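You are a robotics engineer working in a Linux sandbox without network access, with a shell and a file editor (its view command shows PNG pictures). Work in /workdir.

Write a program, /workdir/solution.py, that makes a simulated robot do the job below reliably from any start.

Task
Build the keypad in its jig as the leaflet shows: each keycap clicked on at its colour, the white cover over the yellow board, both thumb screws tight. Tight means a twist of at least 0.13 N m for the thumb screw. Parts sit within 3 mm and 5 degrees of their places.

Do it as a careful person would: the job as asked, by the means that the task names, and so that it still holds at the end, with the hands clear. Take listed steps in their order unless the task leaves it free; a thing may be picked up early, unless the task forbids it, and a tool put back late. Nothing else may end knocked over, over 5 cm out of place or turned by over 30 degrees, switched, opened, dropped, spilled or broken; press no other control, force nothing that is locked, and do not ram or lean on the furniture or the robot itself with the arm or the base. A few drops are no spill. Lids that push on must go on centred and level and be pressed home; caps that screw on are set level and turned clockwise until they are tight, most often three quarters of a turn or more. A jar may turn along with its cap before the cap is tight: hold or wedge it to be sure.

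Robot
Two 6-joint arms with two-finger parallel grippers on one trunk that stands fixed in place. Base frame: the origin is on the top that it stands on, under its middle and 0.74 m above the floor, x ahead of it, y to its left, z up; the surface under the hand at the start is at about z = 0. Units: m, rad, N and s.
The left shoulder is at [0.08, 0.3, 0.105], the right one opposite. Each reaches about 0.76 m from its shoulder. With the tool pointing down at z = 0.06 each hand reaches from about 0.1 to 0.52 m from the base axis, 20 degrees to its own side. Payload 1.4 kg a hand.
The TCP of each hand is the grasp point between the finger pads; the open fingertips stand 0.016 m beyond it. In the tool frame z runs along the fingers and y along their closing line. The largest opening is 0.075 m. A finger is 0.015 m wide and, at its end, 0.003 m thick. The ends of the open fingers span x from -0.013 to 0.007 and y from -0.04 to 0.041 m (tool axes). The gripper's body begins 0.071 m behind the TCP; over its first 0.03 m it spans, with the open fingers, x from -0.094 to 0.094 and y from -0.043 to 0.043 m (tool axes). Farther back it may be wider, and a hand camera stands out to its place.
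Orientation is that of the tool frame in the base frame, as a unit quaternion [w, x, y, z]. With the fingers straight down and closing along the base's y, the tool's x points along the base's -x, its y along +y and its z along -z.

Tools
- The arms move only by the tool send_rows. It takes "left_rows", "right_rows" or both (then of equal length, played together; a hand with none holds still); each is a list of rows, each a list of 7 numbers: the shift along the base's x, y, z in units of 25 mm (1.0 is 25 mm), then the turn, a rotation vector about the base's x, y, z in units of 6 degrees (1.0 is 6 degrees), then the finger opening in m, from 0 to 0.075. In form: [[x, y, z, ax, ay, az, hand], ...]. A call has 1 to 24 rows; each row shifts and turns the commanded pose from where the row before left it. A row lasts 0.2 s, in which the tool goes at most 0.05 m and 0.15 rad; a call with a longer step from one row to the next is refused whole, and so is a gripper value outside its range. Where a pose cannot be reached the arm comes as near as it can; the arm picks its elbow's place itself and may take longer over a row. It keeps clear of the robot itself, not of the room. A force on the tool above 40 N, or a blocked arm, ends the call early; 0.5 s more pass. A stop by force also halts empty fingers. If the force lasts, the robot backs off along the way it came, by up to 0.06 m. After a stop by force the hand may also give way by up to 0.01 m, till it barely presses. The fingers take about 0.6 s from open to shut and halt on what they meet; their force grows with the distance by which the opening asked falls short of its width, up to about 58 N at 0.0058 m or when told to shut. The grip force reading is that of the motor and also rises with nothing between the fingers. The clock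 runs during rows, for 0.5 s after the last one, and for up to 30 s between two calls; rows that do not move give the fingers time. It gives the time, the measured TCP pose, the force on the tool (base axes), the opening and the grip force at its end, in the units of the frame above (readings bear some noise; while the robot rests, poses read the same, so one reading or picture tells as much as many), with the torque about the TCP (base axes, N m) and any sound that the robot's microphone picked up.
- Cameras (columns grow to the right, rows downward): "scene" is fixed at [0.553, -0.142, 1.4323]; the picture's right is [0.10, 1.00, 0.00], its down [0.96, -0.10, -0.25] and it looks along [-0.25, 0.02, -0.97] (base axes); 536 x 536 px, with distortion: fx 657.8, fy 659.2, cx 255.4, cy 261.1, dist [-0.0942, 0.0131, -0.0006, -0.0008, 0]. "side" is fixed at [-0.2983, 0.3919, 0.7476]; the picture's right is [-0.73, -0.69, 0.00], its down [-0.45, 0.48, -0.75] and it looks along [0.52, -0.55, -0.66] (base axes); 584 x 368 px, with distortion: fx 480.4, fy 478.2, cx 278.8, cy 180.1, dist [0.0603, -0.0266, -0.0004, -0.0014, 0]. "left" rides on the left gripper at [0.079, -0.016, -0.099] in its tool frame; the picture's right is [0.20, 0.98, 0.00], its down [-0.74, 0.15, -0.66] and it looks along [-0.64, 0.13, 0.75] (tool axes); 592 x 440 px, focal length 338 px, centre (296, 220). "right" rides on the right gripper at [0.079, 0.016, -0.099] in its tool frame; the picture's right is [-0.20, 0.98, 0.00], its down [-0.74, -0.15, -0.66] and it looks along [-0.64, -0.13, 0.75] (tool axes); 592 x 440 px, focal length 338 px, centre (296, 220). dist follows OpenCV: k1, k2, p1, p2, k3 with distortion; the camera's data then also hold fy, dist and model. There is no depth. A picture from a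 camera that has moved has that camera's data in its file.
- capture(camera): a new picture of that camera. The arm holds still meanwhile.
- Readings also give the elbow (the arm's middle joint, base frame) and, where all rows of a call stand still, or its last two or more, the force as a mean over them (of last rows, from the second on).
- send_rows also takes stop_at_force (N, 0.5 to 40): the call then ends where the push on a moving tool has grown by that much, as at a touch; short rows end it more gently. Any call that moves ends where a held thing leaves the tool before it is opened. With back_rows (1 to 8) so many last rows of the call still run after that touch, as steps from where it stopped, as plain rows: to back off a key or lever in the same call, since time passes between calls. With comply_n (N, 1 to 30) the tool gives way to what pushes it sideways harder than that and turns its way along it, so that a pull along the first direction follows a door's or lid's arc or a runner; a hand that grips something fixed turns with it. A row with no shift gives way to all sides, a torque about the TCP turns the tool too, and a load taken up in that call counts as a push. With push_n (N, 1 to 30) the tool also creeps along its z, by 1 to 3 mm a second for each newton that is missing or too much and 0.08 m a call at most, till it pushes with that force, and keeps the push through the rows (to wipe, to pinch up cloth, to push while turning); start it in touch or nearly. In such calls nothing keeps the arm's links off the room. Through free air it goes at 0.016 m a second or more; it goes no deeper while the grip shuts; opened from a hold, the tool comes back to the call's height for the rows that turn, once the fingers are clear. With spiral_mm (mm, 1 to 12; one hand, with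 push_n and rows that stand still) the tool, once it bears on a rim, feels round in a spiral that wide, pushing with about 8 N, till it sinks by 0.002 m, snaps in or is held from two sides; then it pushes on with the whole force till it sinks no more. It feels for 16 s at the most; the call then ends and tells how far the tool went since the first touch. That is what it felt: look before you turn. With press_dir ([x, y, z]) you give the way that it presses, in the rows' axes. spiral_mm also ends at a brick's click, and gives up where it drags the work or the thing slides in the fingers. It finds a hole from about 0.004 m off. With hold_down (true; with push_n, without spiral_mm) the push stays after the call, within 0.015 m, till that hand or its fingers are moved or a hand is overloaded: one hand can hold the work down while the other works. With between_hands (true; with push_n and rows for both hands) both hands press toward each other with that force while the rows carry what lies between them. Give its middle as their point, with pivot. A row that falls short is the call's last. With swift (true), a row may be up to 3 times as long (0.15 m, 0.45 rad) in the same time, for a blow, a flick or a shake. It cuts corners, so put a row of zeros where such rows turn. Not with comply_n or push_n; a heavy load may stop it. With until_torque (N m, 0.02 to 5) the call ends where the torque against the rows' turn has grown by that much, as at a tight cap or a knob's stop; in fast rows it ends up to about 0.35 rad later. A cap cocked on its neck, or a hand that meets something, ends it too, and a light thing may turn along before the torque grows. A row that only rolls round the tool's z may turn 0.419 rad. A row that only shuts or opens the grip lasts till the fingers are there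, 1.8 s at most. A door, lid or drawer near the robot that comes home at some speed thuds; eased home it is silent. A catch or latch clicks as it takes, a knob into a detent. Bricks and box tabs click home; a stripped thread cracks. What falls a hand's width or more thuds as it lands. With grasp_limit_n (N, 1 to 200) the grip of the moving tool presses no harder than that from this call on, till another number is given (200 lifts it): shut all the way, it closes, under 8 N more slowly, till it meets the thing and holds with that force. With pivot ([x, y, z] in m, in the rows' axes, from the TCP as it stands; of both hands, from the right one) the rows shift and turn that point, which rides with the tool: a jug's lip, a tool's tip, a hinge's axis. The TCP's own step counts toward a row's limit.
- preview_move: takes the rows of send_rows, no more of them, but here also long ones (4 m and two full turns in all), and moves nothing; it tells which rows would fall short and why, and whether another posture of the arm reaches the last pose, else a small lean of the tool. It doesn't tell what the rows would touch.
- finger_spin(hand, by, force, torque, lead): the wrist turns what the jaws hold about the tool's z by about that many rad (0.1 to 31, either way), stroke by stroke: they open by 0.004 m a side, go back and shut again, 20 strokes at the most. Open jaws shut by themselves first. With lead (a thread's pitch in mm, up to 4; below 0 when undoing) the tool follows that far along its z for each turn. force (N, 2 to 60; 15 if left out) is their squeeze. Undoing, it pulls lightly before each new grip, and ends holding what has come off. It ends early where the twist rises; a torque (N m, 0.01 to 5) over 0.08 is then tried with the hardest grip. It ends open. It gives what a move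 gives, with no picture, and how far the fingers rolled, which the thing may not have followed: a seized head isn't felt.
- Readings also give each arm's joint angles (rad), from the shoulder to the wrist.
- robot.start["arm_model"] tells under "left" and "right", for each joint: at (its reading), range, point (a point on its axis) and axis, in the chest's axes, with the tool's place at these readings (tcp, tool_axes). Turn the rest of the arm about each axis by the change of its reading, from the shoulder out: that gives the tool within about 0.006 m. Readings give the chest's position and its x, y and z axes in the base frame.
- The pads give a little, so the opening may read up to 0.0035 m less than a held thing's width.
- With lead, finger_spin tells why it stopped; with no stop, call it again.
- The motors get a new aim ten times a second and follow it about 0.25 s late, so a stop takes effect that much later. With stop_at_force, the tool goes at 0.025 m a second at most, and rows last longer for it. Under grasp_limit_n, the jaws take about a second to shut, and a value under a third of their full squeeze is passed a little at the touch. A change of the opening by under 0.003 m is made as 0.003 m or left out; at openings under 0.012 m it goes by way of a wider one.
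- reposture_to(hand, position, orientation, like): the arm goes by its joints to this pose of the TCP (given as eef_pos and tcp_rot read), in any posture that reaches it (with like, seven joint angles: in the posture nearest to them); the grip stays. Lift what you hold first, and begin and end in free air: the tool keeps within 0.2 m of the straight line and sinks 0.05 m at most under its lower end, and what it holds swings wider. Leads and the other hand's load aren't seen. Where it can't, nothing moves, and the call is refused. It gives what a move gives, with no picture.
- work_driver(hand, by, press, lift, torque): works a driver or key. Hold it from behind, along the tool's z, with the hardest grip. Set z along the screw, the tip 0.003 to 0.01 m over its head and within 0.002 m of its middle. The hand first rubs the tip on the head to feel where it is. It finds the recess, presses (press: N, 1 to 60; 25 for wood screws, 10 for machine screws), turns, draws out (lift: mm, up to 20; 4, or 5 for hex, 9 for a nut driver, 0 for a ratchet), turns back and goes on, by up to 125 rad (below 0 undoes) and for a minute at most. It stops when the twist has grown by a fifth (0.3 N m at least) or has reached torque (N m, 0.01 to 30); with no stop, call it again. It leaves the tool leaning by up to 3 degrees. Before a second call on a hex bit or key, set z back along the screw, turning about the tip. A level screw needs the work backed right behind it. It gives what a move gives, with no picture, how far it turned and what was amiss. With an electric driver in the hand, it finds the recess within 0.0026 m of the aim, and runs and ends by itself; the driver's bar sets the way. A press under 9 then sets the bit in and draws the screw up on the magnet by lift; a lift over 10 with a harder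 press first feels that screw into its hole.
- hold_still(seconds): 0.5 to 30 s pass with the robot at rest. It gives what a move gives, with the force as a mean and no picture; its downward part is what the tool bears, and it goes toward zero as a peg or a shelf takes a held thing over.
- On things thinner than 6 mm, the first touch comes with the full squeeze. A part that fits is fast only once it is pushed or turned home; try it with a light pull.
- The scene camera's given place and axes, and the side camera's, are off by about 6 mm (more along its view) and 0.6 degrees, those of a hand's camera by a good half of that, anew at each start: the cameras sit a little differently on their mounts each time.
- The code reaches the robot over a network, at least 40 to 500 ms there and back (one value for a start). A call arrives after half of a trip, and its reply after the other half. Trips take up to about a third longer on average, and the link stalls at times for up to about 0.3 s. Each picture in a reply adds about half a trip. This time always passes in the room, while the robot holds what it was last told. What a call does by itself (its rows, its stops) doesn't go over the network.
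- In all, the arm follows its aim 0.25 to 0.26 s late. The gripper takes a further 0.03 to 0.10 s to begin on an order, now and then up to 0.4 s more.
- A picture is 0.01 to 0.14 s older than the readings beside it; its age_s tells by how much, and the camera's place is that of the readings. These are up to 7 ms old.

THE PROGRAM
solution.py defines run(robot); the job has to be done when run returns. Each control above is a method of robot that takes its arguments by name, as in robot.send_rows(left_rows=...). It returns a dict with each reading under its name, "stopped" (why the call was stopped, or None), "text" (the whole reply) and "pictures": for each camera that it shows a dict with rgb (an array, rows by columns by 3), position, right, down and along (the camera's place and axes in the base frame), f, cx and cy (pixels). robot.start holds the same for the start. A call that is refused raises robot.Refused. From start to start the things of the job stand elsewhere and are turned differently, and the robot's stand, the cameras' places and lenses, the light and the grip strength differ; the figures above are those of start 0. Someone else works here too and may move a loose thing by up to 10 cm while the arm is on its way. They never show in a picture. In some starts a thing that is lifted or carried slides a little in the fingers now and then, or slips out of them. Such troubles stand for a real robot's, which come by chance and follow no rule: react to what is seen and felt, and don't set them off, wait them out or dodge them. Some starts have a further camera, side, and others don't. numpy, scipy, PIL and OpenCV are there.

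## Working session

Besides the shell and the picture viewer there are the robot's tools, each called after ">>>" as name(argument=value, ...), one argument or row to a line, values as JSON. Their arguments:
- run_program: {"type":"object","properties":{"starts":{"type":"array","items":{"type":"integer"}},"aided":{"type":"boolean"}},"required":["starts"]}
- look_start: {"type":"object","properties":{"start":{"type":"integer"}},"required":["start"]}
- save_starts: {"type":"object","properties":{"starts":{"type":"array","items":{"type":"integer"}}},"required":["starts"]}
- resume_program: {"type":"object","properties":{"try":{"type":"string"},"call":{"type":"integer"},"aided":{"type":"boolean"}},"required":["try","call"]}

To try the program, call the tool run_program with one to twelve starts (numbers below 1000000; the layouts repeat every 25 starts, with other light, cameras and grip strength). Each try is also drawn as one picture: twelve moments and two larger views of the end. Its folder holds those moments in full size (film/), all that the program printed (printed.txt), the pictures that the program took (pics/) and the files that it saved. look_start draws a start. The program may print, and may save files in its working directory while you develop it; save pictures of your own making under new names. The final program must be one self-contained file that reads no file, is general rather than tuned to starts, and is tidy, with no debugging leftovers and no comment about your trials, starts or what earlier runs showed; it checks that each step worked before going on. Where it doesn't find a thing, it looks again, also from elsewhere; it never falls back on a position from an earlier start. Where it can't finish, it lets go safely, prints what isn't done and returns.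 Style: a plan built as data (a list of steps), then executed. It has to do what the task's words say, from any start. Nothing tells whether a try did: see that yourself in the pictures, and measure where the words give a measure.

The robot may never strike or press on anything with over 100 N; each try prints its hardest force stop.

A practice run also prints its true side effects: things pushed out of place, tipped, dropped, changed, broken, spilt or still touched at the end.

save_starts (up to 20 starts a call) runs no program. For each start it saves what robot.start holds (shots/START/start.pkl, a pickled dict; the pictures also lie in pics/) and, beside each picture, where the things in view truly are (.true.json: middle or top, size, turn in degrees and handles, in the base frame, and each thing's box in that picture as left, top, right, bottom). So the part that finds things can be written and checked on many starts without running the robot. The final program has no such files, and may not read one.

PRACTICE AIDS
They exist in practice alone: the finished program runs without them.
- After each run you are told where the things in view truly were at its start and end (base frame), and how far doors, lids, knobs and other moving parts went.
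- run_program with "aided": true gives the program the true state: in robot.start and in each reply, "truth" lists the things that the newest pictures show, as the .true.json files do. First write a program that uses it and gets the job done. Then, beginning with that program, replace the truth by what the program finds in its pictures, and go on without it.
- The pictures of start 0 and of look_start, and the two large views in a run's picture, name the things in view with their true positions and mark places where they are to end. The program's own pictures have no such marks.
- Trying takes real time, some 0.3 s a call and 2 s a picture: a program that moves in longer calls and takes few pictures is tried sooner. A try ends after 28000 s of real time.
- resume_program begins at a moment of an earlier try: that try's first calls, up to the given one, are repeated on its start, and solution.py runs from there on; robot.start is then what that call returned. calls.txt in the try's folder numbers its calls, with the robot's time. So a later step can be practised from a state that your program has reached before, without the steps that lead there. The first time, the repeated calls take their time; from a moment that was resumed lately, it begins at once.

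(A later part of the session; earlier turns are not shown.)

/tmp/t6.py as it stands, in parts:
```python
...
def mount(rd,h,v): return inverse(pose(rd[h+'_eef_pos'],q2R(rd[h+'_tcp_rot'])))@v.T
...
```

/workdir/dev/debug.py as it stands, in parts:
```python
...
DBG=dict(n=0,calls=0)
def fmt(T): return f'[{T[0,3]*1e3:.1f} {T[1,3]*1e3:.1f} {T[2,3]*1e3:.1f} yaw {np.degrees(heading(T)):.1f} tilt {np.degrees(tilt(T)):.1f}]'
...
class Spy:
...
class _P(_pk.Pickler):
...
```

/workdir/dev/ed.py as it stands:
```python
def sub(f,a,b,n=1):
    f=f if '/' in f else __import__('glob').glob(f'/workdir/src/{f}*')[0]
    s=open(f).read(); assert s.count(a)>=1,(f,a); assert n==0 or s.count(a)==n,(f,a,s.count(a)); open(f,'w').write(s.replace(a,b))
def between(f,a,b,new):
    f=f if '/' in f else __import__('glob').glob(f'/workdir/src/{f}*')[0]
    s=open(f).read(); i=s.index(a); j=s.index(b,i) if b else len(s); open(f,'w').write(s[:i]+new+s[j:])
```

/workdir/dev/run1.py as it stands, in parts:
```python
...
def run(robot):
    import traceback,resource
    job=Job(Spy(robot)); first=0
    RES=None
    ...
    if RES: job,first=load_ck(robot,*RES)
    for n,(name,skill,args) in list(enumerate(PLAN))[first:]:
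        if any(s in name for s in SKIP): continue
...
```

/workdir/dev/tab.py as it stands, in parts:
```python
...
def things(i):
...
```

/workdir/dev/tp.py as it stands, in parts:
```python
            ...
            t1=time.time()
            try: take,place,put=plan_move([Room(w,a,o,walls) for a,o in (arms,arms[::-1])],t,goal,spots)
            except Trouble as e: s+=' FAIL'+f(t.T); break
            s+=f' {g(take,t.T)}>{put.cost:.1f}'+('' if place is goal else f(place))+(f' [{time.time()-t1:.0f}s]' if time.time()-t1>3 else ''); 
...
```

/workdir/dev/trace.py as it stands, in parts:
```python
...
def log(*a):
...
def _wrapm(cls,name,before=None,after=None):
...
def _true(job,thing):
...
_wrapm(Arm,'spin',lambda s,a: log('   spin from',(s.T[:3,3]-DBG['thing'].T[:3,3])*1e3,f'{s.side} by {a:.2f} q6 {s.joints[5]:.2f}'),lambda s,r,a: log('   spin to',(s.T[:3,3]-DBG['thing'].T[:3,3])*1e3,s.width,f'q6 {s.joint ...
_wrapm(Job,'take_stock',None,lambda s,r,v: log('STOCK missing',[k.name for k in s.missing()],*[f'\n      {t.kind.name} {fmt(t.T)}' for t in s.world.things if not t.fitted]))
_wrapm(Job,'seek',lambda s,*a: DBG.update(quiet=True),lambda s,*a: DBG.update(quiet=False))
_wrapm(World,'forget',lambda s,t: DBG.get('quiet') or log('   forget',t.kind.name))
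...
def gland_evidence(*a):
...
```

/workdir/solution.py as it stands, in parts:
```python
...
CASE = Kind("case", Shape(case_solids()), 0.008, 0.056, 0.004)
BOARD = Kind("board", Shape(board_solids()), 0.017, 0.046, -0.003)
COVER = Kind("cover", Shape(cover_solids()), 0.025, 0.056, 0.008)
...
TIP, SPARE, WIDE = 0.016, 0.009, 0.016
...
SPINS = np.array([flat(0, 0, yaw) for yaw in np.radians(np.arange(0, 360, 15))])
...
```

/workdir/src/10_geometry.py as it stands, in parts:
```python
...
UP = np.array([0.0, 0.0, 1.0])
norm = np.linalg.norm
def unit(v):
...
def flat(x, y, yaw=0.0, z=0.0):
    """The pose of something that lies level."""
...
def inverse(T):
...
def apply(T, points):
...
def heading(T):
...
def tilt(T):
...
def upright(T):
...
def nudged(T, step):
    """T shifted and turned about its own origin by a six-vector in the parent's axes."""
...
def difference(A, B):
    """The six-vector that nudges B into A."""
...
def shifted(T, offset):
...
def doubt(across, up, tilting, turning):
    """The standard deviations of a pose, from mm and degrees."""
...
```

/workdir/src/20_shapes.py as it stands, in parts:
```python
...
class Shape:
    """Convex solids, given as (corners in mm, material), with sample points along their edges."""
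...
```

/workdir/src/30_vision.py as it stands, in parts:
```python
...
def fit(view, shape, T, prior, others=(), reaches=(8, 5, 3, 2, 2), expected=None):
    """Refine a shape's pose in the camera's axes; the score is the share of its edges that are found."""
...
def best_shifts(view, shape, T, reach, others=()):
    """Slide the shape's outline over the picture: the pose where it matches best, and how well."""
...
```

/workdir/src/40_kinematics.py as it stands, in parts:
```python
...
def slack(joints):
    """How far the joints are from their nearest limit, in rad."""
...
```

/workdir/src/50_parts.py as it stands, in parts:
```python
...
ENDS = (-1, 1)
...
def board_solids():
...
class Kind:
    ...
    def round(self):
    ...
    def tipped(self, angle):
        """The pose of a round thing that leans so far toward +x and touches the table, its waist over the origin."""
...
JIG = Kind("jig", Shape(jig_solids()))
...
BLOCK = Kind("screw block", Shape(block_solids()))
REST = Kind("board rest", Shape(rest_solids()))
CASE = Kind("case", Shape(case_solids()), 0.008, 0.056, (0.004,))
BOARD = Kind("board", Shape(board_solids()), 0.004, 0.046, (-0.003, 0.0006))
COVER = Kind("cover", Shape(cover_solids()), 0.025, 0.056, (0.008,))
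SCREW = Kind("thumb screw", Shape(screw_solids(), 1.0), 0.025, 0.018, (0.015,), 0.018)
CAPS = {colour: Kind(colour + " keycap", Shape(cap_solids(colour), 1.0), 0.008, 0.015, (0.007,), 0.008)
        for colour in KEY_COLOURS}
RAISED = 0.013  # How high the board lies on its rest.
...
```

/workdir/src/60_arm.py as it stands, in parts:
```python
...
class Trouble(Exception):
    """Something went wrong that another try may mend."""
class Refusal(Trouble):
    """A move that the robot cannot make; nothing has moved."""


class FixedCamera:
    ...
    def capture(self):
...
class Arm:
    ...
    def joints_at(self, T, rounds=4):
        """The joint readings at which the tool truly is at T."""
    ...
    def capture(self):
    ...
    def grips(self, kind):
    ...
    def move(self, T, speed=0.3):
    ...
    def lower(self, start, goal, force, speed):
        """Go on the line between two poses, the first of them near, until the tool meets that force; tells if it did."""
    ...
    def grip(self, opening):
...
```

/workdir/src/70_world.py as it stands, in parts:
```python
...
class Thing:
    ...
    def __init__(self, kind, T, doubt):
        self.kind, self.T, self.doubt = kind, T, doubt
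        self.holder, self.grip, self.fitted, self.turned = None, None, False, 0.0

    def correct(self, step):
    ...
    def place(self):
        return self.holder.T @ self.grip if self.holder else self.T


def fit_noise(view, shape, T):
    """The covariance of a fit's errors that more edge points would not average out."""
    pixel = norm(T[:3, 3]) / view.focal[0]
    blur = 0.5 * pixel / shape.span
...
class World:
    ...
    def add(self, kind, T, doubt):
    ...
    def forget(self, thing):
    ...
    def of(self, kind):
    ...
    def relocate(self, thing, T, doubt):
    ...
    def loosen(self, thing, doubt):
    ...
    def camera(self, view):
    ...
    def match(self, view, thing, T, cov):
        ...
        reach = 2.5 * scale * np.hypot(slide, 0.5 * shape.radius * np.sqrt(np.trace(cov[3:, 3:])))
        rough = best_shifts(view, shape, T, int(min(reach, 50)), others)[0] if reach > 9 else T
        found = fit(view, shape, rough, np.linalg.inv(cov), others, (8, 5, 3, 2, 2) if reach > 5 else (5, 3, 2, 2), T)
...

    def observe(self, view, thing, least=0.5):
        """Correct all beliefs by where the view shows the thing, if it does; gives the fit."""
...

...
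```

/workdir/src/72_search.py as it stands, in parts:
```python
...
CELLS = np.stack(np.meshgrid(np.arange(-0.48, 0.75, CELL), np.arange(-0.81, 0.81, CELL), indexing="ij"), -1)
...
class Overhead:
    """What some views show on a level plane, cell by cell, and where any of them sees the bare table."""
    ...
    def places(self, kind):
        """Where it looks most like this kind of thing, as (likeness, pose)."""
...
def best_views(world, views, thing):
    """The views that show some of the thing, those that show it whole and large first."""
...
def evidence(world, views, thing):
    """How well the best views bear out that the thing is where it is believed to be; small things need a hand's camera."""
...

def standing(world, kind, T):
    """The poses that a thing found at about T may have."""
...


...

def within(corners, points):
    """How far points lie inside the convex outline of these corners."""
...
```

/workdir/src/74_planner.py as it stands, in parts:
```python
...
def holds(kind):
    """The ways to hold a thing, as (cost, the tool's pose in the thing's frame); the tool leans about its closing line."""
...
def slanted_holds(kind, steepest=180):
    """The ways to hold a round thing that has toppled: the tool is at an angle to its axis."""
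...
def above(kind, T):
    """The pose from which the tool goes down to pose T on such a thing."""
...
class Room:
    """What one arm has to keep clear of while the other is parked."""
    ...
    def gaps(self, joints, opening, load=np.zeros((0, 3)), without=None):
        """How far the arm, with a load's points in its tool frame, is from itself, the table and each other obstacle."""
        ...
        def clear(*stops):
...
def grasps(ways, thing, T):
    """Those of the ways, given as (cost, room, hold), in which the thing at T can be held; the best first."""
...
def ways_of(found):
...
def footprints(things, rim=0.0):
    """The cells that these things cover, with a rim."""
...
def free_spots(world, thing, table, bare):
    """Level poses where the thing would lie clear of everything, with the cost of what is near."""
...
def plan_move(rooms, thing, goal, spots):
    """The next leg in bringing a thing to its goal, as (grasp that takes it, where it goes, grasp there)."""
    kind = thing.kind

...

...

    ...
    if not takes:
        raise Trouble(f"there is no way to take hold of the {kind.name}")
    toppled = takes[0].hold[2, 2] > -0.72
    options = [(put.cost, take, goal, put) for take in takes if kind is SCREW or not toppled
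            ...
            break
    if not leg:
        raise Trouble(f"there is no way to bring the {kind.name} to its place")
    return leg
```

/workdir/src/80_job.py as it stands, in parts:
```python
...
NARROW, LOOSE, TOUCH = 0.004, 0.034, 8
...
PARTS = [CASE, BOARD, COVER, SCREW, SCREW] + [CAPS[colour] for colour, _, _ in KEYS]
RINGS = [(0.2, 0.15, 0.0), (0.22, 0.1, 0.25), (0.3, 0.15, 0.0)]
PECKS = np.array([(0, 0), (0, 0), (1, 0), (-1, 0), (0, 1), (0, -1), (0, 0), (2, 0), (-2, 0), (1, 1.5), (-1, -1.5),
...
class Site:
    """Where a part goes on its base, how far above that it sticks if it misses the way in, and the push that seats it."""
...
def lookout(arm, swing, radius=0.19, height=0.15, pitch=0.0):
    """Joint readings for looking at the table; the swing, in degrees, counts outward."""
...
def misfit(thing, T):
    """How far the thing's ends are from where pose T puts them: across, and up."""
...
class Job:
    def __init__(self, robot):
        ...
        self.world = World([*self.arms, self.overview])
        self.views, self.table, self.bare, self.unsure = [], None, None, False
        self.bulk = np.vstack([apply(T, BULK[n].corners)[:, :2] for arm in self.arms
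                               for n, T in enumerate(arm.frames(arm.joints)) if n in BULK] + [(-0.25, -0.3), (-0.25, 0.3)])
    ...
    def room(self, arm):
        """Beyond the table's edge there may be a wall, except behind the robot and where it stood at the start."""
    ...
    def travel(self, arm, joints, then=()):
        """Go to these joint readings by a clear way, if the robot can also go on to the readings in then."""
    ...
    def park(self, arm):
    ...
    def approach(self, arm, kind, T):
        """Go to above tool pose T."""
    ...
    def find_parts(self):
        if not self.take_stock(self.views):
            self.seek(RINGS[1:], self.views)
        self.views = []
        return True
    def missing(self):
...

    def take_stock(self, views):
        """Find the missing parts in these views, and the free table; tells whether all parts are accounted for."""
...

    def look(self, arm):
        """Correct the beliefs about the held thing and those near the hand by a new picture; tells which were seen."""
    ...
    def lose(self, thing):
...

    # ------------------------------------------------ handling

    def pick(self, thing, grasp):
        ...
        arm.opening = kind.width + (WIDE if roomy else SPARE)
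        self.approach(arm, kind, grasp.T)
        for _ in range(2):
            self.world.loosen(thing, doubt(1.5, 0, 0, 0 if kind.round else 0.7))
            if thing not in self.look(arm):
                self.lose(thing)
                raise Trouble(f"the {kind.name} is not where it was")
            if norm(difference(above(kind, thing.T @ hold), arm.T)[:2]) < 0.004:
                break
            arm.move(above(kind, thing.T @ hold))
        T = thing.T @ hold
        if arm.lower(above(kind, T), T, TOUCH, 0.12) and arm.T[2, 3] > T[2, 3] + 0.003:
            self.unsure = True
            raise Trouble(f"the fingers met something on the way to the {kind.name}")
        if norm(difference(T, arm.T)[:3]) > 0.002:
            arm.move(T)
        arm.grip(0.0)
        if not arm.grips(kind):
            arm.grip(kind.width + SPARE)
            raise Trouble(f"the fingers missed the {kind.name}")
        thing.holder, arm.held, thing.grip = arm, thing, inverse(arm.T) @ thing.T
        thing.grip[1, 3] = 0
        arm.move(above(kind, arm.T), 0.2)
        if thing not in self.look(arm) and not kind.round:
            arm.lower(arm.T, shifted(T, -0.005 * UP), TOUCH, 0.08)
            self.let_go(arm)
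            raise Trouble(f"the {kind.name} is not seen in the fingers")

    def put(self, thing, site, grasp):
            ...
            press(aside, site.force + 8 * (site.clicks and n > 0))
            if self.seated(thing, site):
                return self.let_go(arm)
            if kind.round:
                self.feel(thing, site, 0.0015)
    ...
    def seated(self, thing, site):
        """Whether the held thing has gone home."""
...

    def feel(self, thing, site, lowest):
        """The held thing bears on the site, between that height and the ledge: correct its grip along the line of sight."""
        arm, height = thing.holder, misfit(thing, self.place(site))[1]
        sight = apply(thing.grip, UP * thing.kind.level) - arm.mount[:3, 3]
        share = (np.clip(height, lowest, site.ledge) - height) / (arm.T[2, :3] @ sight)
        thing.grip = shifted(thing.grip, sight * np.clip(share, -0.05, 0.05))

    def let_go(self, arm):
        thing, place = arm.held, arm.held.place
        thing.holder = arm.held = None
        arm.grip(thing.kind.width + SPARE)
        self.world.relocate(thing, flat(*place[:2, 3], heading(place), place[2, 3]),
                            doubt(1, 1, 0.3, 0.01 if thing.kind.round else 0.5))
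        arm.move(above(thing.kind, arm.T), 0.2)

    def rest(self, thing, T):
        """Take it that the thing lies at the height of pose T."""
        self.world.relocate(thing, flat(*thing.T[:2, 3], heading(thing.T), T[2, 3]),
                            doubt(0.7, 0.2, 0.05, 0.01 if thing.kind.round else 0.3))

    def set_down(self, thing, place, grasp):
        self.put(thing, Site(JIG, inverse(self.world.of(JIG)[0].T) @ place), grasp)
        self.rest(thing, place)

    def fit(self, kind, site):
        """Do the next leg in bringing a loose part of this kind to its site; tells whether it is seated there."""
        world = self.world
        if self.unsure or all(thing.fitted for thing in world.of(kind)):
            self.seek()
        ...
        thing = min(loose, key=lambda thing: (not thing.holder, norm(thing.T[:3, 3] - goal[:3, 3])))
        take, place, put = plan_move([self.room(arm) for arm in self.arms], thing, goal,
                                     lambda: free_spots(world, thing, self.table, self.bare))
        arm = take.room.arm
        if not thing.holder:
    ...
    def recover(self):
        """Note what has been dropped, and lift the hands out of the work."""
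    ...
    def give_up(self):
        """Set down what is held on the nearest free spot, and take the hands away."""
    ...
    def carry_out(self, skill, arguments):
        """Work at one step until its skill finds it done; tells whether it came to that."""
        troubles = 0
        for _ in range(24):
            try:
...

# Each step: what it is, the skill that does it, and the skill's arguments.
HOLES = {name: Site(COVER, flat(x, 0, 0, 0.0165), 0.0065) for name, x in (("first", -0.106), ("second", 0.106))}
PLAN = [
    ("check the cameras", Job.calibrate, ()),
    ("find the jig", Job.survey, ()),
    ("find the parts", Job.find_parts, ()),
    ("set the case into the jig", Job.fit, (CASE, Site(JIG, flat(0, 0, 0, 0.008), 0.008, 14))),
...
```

```bash
cd /workdir/dev; cat > /tmp/e.py <<'E'
from ed import *
sub('50','Shape(board_solids()), 0.004,','Shape(board_solids()), 0.017,')
sub('70','''        self.holder, self.grip, self.fitted, self.turned = None, None, False, 0.0
''','''        self.holder, self.grip, self.fitted, self.vague, self.turned = None, None, False, False, 0.0
''')
between('70','        rough = best_shifts(view, shape, T, int(min(reach, 50))','    def observe(self','''
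        def refined(rough):
            found = fit(view, shape, rough, np.linalg.inv(cov), others, (8, 5, 3, 2, 2) if reach > 5 else (5, 3, 2, 2), T)
            step = difference(found.T, T)
            if step @ np.linalg.solve(cov, step) > 36 or found.count < 12:
                found.score = 0.0
            return found

        fits = [refined(T)] if reach < 9 else []
        if not fits or fits[0].sought and fits[0].score < 0.65:
            fits.append(refined(best_shifts(view, shape, T, int(np.clip(reach, 10, 50)), others)[0]))
        return max(fits, key=lambda found: found.score)

''')
between('72','def standing(','def within(','''def standing(world, kind, T, fallen=False):
    """The poses that a thing found at about the level pose T may have."""
    if not kind.round:
        height = (RAISED / 3 if fallen else RAISED) * (kind is BOARD)
        return [T @ flat(0, 0, yaw, height) for yaw in ((0, np.pi) if kind in (JIG, BOARD, COVER) else (0,))]
    holes = [block.T @ flat(0.022 * end, 0, 0, 0.004) for block in world.of(BLOCK) * (kind is SCREW) for end in ENDS]
    toppled = [T @ spin @ kind.tipped(np.pi / 2) for spin in SPINS[::2]] + [T @ kind.tipped(np.pi)]
    return ([hole for hole in holes if norm(hole[:2, 3] - T[:2, 3]) < 0.016] or [T]) + toppled * fallen


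def identify(world, views, thing):
    """Find from close views how a round thing stands or lies; tells how well they bear that out."""
    trials = []
    for T in standing(world, thing.kind, flat(*thing.middle[:2]), fallen=True):
        for across, turning in ((4, 10), (1.5, 5), (0.5, 2)):
            rough = doubt(across, 0.2, 0.05, 0.01 if abs(T[2, 2]) > 0.9 else turning)
            world.relocate(thing, T, rough)
            fits = [world.observe(view, thing, least=np.inf) for view in views]
            steps = [difference(world.camera(view) @ found.T, T) for view, found in zip(views, fits)]
            T = nudged(T, np.average(steps, 0, [found.score ** 4 + 1e-9 for found in fits]) * (1, 1, 0, 0, 0, 1))
        trials.append((sum(found.sought * (found.score - 0.7) for found in fits), np.mean([found.score for found in fits]), T, rough))
    _, proof, T, rough = max(trials, key=lambda trial: trial[0])
    world.relocate(thing, T, rough)
    return proof


def occupied(world, kind, T):
    """Whether a known thing is where one of this kind seems to be."""
    return any(within(apply(thing.T, thing.kind.shape.corners)[:, :2], T[:3, 3]) > -0.004 - 0.002 * kind.round - 0.006 * thing.kind.round
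               for thing in world.things if not thing.holder and (kind, thing.kind) not in ((SCREW, BLOCK), (BOARD, REST)))


def search(world, views, wanted, allowed, fallen=False):
    """Add to the world those of the wanted kinds, one for each mention, that the views show in the allowed cells.

    Things that have fallen may have toppled or lie askew. Gives the kinds that are still wanted."""
    wanted, candidates, doubtful = list(wanted), [], []
    levels = {kind: 0.008 if fallen and kind is not COVER else kind.level for kind in wanted}
    for level in set(levels.values()):
        overhead = Overhead(world, views, level, allowed)
        for kind in (kind for kind in levels if levels[kind] == level):
            candidates += [(score, kind, T) for score, T in overhead.places(kind) if score > 0.25 - 0.1 * fallen]
    candidates += [(0.8, SCREW, block.T @ flat(0.022 * end, 0)) for block in world.of(BLOCK) * (not fallen) for end in ENDS]
    for queue, least in ((candidates, 0.75), (doubtful, 0.55)):
        for score, kind, T in sorted(queue, key=lambda candidate: -candidate[0] - (not candidate[1].round)):
            if kind not in wanted or occupied(world, kind, T):
                continue
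            if kind.round:
                rough = doubt(4, 0.2, 0.05, 0.01 + 8 * fallen)
            else:
                rough = doubt(7, 5, 3, 4) if fallen else doubt(20 if kind is JIG else 7, 0.2, 0.05, 4)
            thing, tried = world.add(kind, T, rough), []
            for thing.T in standing(world, kind, T, fallen):
                tried.append((evidence(world, views, thing), thing.T))
            proof, thing.T = max(tried, key=lambda trial: trial[0])
            if proof < least:
                world.forget(thing)
                doubtful += [(proof, kind, T)] * (queue is candidates and proof >= 0.55)
                continue
            wanted.remove(kind)
            shown = best_views(world, views, thing)
            for view in shown:
                world.observe(view, thing)
            if kind is CASE:
                thing.T = max(thing.T, thing.T @ flat(0, 0, np.pi), key=lambda T: gland_evidence(world, shown, T))
            if fallen and thing.T[2, 3] < 0.002 and tilt(thing.T) < 0.03:
                world.relocate(thing, flat(*thing.T[:2, 3], heading(thing.T)), doubt(1.5, 0.2, 0.05, 0.01 if kind.round else 1))
    return wanted


''')
sub('70','''        return self.holder.T @ self.grip if self.holder else self.T
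''','''        return self.holder.T @ self.grip if self.holder else self.T

    @property
    def middle(self):
        return apply(self.place, UP * self.kind.waist)
''')
# ---- job
sub('80','RINGS = [(0.2, 0.15, 0.0), (0.22, 0.1, 0.25), (0.3, 0.15, 0.0)]','RINGS = [(0.2, 0.15, 0.0), (0.22, 0.1, 0.25), (0.14, 0.15, -0.6), (0.3, 0.15, 0.0)]\nSWINGS = (-115, -82, -56, -28, 0, 25, 50, 85)')
sub('80','''        self.views, self.table, self.bare, self.unsure = [], None, None, False
''','''        self.views, self.table, self.bare, self.unsure, self.misses = [], None, None, False, []
''')
sub('80','''            self.seek(RINGS[1:], self.views)
''','''            self.seek(RINGS[1:], self.views, fallen=False)
''')
between('80','    def take_stock(','    def look(','''    def take_stock(self, views, fallen=False):
        """Find the missing parts in these views, and the free table; tells whether all parts are accounted for."""
        world, known = self.world, list(self.world.things)
        misses = sum(norm(CELLS - place, axis=-1) < 0.015 for place in self.misses)
        allowed = (within(self.table, CELLS) > 0.012) & (misses < 2)
        for askew, small in product((False, True)[:1 + fallen], (False, True)):
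            wanted = [kind for kind in self.missing() if kind.round == small]
            wanted += [BLOCK] * (SCREW in self.missing() and not (world.of(BLOCK) or small or askew))
            search(world, views, wanted, allowed, askew)
        for thing in (thing for thing in world.things[:] if thing not in known):
            thing.vague = fallen and thing.kind.round
            under = [rest for rest in world.of(REST) if norm(rest.T[:2, 3] - thing.T[:2, 3]) < 0.04]
            if thing.kind is BOARD and abs(thing.T[2, 3] - RAISED) < 0.002 and not under:
                for rest in world.of(REST):
                    world.forget(rest)
                world.add(REST, flat(*thing.T[:2, 3], heading(thing.T)), doubt(1, 0.2, 0.05, 1))
        self.bare = (Overhead(world, views, 0).bare > 0.6) | footprints(world.things, 0.02)
        return not self.missing()

    def glance(self, arm, joints):
        """A list with the view from these joint readings, or an empty one if the arm can't get there."""
        if arm.slack(joints) > 0.04 and self.room(arm).gaps(joints, max(arm.opening, 0.03)).min() > 0.008:
            with suppress(Refusal):
                self.travel(arm, joints)
                return [arm.capture()]
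        return []

    def seek(self, rings=RINGS, views=(), fallen=True):
        """Look over the table again, from more and more places, until all loose things are accounted for."""
        world, views = self.world, list(views)
        for n, ring in enumerate(rings):
            for arm in self.arms:
                arm.opening = 0.0 if arm.held else NARROW
                for swing in SWINGS if n else SWINGS[1:-1]:
                    views += self.glance(arm, lookout(arm, swing, *ring))
                self.park(arm)
            views.append(self.overview.capture())
            for thing in [thing for thing in world.things if thing.kind in (*PARTS, BLOCK) and not (thing.fitted or thing.holder)]:
                if evidence(world, views, thing) < 0.5:
                    world.forget(thing)
            if self.take_stock(views, fallen):
                break
        self.unsure = False

    def inspect(self, thing):
        """Look at a round thing from three sides, to tell how it stands or lies."""
        kind, views, spot = thing.kind, [], flat(*thing.middle[:2])
        ways = [(cost, self.room(arm), hold) for cost, hold in holds(kind) for arm in self.arms]
        for grasp in grasps(ways, thing, spot)[:1]:
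            arm = grasp.room.arm
            arm.opening = LOOSE
            for yaw in np.radians([0, 120, -120, 75, -75, 180, 40, -40]):
                if len(views) < 3:
                    views += self.glance(arm, arm.joints_at(above(kind, spot @ flat(0, 0, yaw) @ inverse(spot) @ grasp.T)))
        if not views:
            raise Trouble(f"the {kind.name} is out of reach")
        thing.vague = False
        if identify(self.world, views, thing) < 0.6:
            self.miss(thing)

''')
sub('80','''    # ------------------------------------------------ handling
''','''    def miss(self, thing):
        self.misses.append(thing.middle[:2])
        self.lose(thing)
        raise Trouble(f"the {thing.kind.name} is not where it was")

    # ------------------------------------------------ handling
''')
between('80','        self.approach(arm, kind, grasp.T)\n        for _ in range(2):','        thing.holder, arm.held, thing.grip','''        self.approach(arm, kind, grasp.T)
        arm.refused.append(arm.joints_at(grasp.T))  # Unless this hold works, the next try takes another.
        for _ in range(2):
            self.world.loosen(thing, doubt(1.5, 0, 0, 0.7 if not kind.round else 3 * (abs(thing.T[2, 2]) < 0.9)))
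            if thing not in self.look(arm):
                self.miss(thing)
            if norm(difference(above(kind, thing.T @ hold), arm.T)[:2]) < 0.004:
                break
            arm.move(above(kind, thing.T @ hold))
        T = thing.T @ hold
        if arm.lower(above(kind, T), T, TOUCH, 0.12) and arm.T[2, 3] > T[2, 3] + 0.003:
            self.unsure = True
            raise Trouble(f"the fingers met something on the way to the {kind.name}")
        if norm(difference(T, arm.T)[:3]) > 0.002:
            arm.move(T)
        if norm(difference(T, arm.T)[:3]) > 0.0045:
            raise Refusal(f"the {arm.side} arm does not get down to the {kind.name}")
        if apply(T, UP * TIP)[2] < 0.002:  # Only tips that slide on the table catch the edge of a thin thing.
            arm.lower(T, shifted(T, -0.003 * UP), 20, 0.1)
        arm.grip(0.0)
        if not arm.grips(kind):
            arm.grip(kind.width + SPARE)
            thing.vague = kind.round
            raise Trouble(f"the fingers missed the {kind.name}")
        arm.refused.pop()
''')
sub('80','''            if self.seated(thing, site):
                return self.let_go(arm)
''','''            if self.seated(thing, site):
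                return self.let_go(arm)
''')
between('80','    def feel(self','    def fit(self','''    def feel(self, thing, site, lowest):
        """The held thing bears on the site, between that height and the ledge: correct its grip, most along the line of sight."""
        arm, height = thing.holder, misfit(thing, self.place(site))[1]
        up, sight = arm.T[2, :3], unit(apply(thing.grip, UP * thing.kind.level) - arm.mount[:3, 3])
        way = 0.05 * up + sight * (sight @ up)
        thing.grip = shifted(thing.grip, way / (way @ up) * np.clip(np.clip(height, lowest, site.ledge) - height, -0.005, 0.005))

    def let_go(self, arm):
        thing, place = arm.held, arm.held.place
        thing.holder = arm.held = None
        arm.grip(thing.kind.width + SPARE)
        thing.vague = not upright(place)
        self.world.relocate(thing, place if thing.vague else flat(*place[:2, 3], heading(place), place[2, 3]),
                            doubt(1, 1, 0.3, 0.01 if thing.kind.round else 0.5))
        arm.move(above(thing.kind, arm.T), 0.2)

    def rest(self, thing, T):
        """Take it that the thing lies at the height of pose T."""
        self.world.relocate(thing, flat(*thing.T[:2, 3], heading(thing.T), T[2, 3]),
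                            doubt(0.7, 0.2, 0.05, 0.01 if thing.kind.round else 0.3))

    def set_down(self, thing, place, grasp):
        self.put(thing, Site(JIG, inverse(self.world.of(JIG)[0].T) @ place), grasp)
        if not thing.vague:
            self.rest(thing, place)
        thing.vague |= thing.kind is SCREW

''')
sub('80','''        take, place, put = plan_move([self.room(arm) for arm in self.arms], thing, goal,
                                     lambda: free_spots(world, thing, self.table, self.bare))
''','''        if thing.vague:
            self.inspect(thing)
        leg = plan_move([self.room(arm) for arm in self.arms], thing, goal, lambda: free_spots(world, thing, self.table, self.bare))
        if not leg:
            for arm in self.arms:
                arm.refused.clear()
            self.unsure = not thing.holder
            raise Trouble(f"there is no way to bring the {kind.name} to its place")
        take, place, put = leg
''')
sub('74','''        raise Trouble(f"there is no way to take hold of the {kind.name}")
''','''        return None
''')
sub('74','''    if not leg:
        raise Trouble(f"there is no way to bring the {kind.name} to its place")
    return leg''','''    return leg''')
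sub('74','''as (grasp that takes it, where it goes, grasp there)."""
    kind''','''as (grasp that takes it, where it goes, grasp there), or None."""
    kind''')
between('80','        troubles = 0\n        for _ in range(24):','\n\n# Each step','''        patience = 120
        while patience > 0:
            try:
                if skill(self, *arguments):
                    return True
                patience -= 3
            except (Trouble, self.robot.Refused) as trouble:
                print("Trouble:", trouble)
                self.recover()
                patience -= 2 if isinstance(trouble, Refusal) else 14
        return False
''')
sub('60','''    """A move that the robot cannot make; nothing has moved."""''','''    """A move that the robot cannot make; nothing has been touched."""''')
sub('/workdir/dev/tp.py','''            try: take,place,put=plan_move([Room(w,a,o,walls) for a,o in (arms,arms[::-1])],t,goal,spots)
            except Trouble as e:''','''            try: take,place,put=plan_move([Room(w,a,o,walls) for a,o in (arms,arms[::-1])],t,goal,spots)
            except TypeError as e:''')
sub('/workdir/dev/trace.py',"_wrapm(Job,'take_stock',None,lambda s,r,v: log(","_wrapm(Job,'take_stock',None,lambda s,r,*v: log(")
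sub('/workdir/dev/trace.py',"_wrapm(Job,'seek',lambda s,*a: DBG.update(quiet=True),lambda s,*a: DBG.update(quiet=False))","""_wrapm(Job,'seek',lambda s,*a,**k: DBG.update(quiet=True),lambda s,*a,**k: DBG.update(quiet=False))
_id=identify
def identify(world,views,thing):
    q=DBG.get('quiet'); DBG['quiet']=True; r=_id(world,views,thing); DBG['quiet']=False
    for v in views: world.observe(v,thing,np.inf)
    DBG['quiet']=q; a=DBG.get('job') and _true(DBG['job'],thing)
    log('   IDENTIFY',thing.kind.name,f'{r:.2f} mid',thing.middle*1e3,'axis',thing.T[:3,2].round(2).tolist(),a and f'TRUE {fmt(a[0])} {a[1]}'); return r""")
sub('/workdir/dev/run1.py',"    for n,(name","    DBG['job']=job\n    for n,(name")
E
PYTHONPATH=. python3 /tmp/e.py; cat > topple.py <<'E'
def topple(job,thing,tips):
    """dev: lay a round thing down (or on its head) on purpose"""
    kind=thing.kind
    for tip in tips:
        rooms=[job.room(a) for a in job.arms]
        ways=[(c,r,h) for c,h in (holds(kind) if upright(thing.T) else slanted_holds(kind)) for r in rooms]
        takes=grasps(ways,thing,thing.T)
        takes=[t for t in takes if abs(t.T[2,0])>0.5]
        spots,costs=free_spots(job.world,thing,job.table,job.bare)
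        near=np.argsort(norm(spots[:,:2,3]-thing.T[:2,3],axis=1)+0.05*costs)[:6]
        rng=np.random.default_rng(DBG['calls']); opts=[]
        for n in near:
            for k in rng.permutation(24)[:12]:
                P=spots[n]@SPINS[k]@kind.tipped(np.radians(tip))
                for t in takes:
                    for p in grasps(ways_of([t]),thing,P): opts.append((p.cost+costs[n]+rng.random(),t,P,p))
            if opts: break
        _,t,P,p=min(opts,key=lambda o:o[0])
        job.pick(thing,t); job.set_down(thing,P,grasps([(0,job.room(thing.holder),inverse(thing.grip))],thing,P)[0])
        thing.T=flat(*thing.middle[:2],np.arctan2(P[1,2],P[0,2]))@kind.tipped(np.radians(90*round(tip/90))); keep=thing.T
        log('TOPPLED',kind.name,tip,thing.middle*1e3,thing.T[:3,2].round(2).tolist())
        job.inspect(thing)
        with open(f'ck{DBG["calls"]:04d}.pkl','wb') as f: _P(f).dump((job,3))
        if thing.T[:3,2]@keep[:3,2]<0.8:
            log('MISIDENTIFIED'); job.world.relocate(thing,shifted(keep,(thing.middle-apply(keep,UP*kind.waist))*(1,1,0)),doubt(2,.2,.05,8))
def run(robot):
    import traceback
    job=Job(Spy(robot)); DBG['job']=job; DBG['quiet']=True
    for name,skill,args in PLAN[:3]: job.carry_out(getattr(Job,skill.__name__),args)
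    DBG['quiet']=False
    w=job.world
    for kind,n,tips in ((CAPS['black'],0,(65,)),(CAPS['red'],0,(65,)),(SCREW,0,(65,)),(CAPS['black'],1,(65,155)),(CAPS['green'],0,(65,155)),(SCREW,1,(65,155))):
        try: topple(job,w.of(kind)[n],tips)
        except Exception as e: log(traceback.format_exc()); job.recover(); job.give_up()
    job.clear()
    with open(f'ck{DBG["calls"]:04d}.pkl','wb') as f: _P(f).dump((job,3))
E
cd ..; dev/mk.sh dev/debug.py dev/trace.py dev/topple.py; cd dev; python3 t25.py 25 29 34 2>&1 | tail -5 | cut -c1-200
```

```text
/workdir/dev/t25.py:28: DeprecationWarning: Arrays of 2-dimensional vectors are deprecated. Use arrays of 3-dimensional vectors instead. (deprecated in NumPy 2.0)
  th=np.arctan2(np.cross(A[ok]-a0,B[ok]-b0).sum(),((A[ok]-a0)*(B[ok]-b0)).sum()); R=turn(UP*th)[:2,:2]
25 1st [] MISS [] leaflet ERR 6mm -1d screws [0.91, 0.95] false [] caps<.85 []
29 1st [] MISS [] leaflet ERR 8mm -1d screws [0.98, 0.84] false [0.52] caps<.85 []
34 1st [] MISS [] leaflet ERR 6mm 1d screws [0.98, 0.97] false [0.0, 0.0] caps<.85 []
```

```bash
cd /workdir; ls; wc -l src/* dev/*.py
```

```text
__pycache__
ck
dev
pics
runs
shots
solution.py
src
src_bak_0700
start0
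    12 src/00_head.py
    87 src/10_geometry.py
    90 src/20_shapes.py
   180 src/30_vision.py
    60 src/40_kinematics.py
   139 src/50_parts.py
   208 src/60_arm.py
   137 src/70_world.py
   240 src/72_search.py
   285 src/74_planner.py
   471 src/80_job.py
    10 src/90_run.py
    35 dev/ba.py
    19 dev/base.py
    19 dev/ck.py
    67 dev/debug.py
    11 dev/dm.py
     6 dev/ed.py
    47 dev/ex.py
    28 dev/expl_head.py
    27 dev/keep.py
    28 dev/kin0.py
    23 dev/maps.py
    50 dev/models.py
    16 dev/mont.py
    11 dev/ortho.py
    22 dev/run1.py
    22 dev/screwset.py
    15 dev/survey_body.py
    21 dev/sv.py
    35 dev/t25.py
    16 dev/tab.py
    36 dev/topple.py
    43 dev/tp.py
    83 dev/trace.py
  2599 total
```

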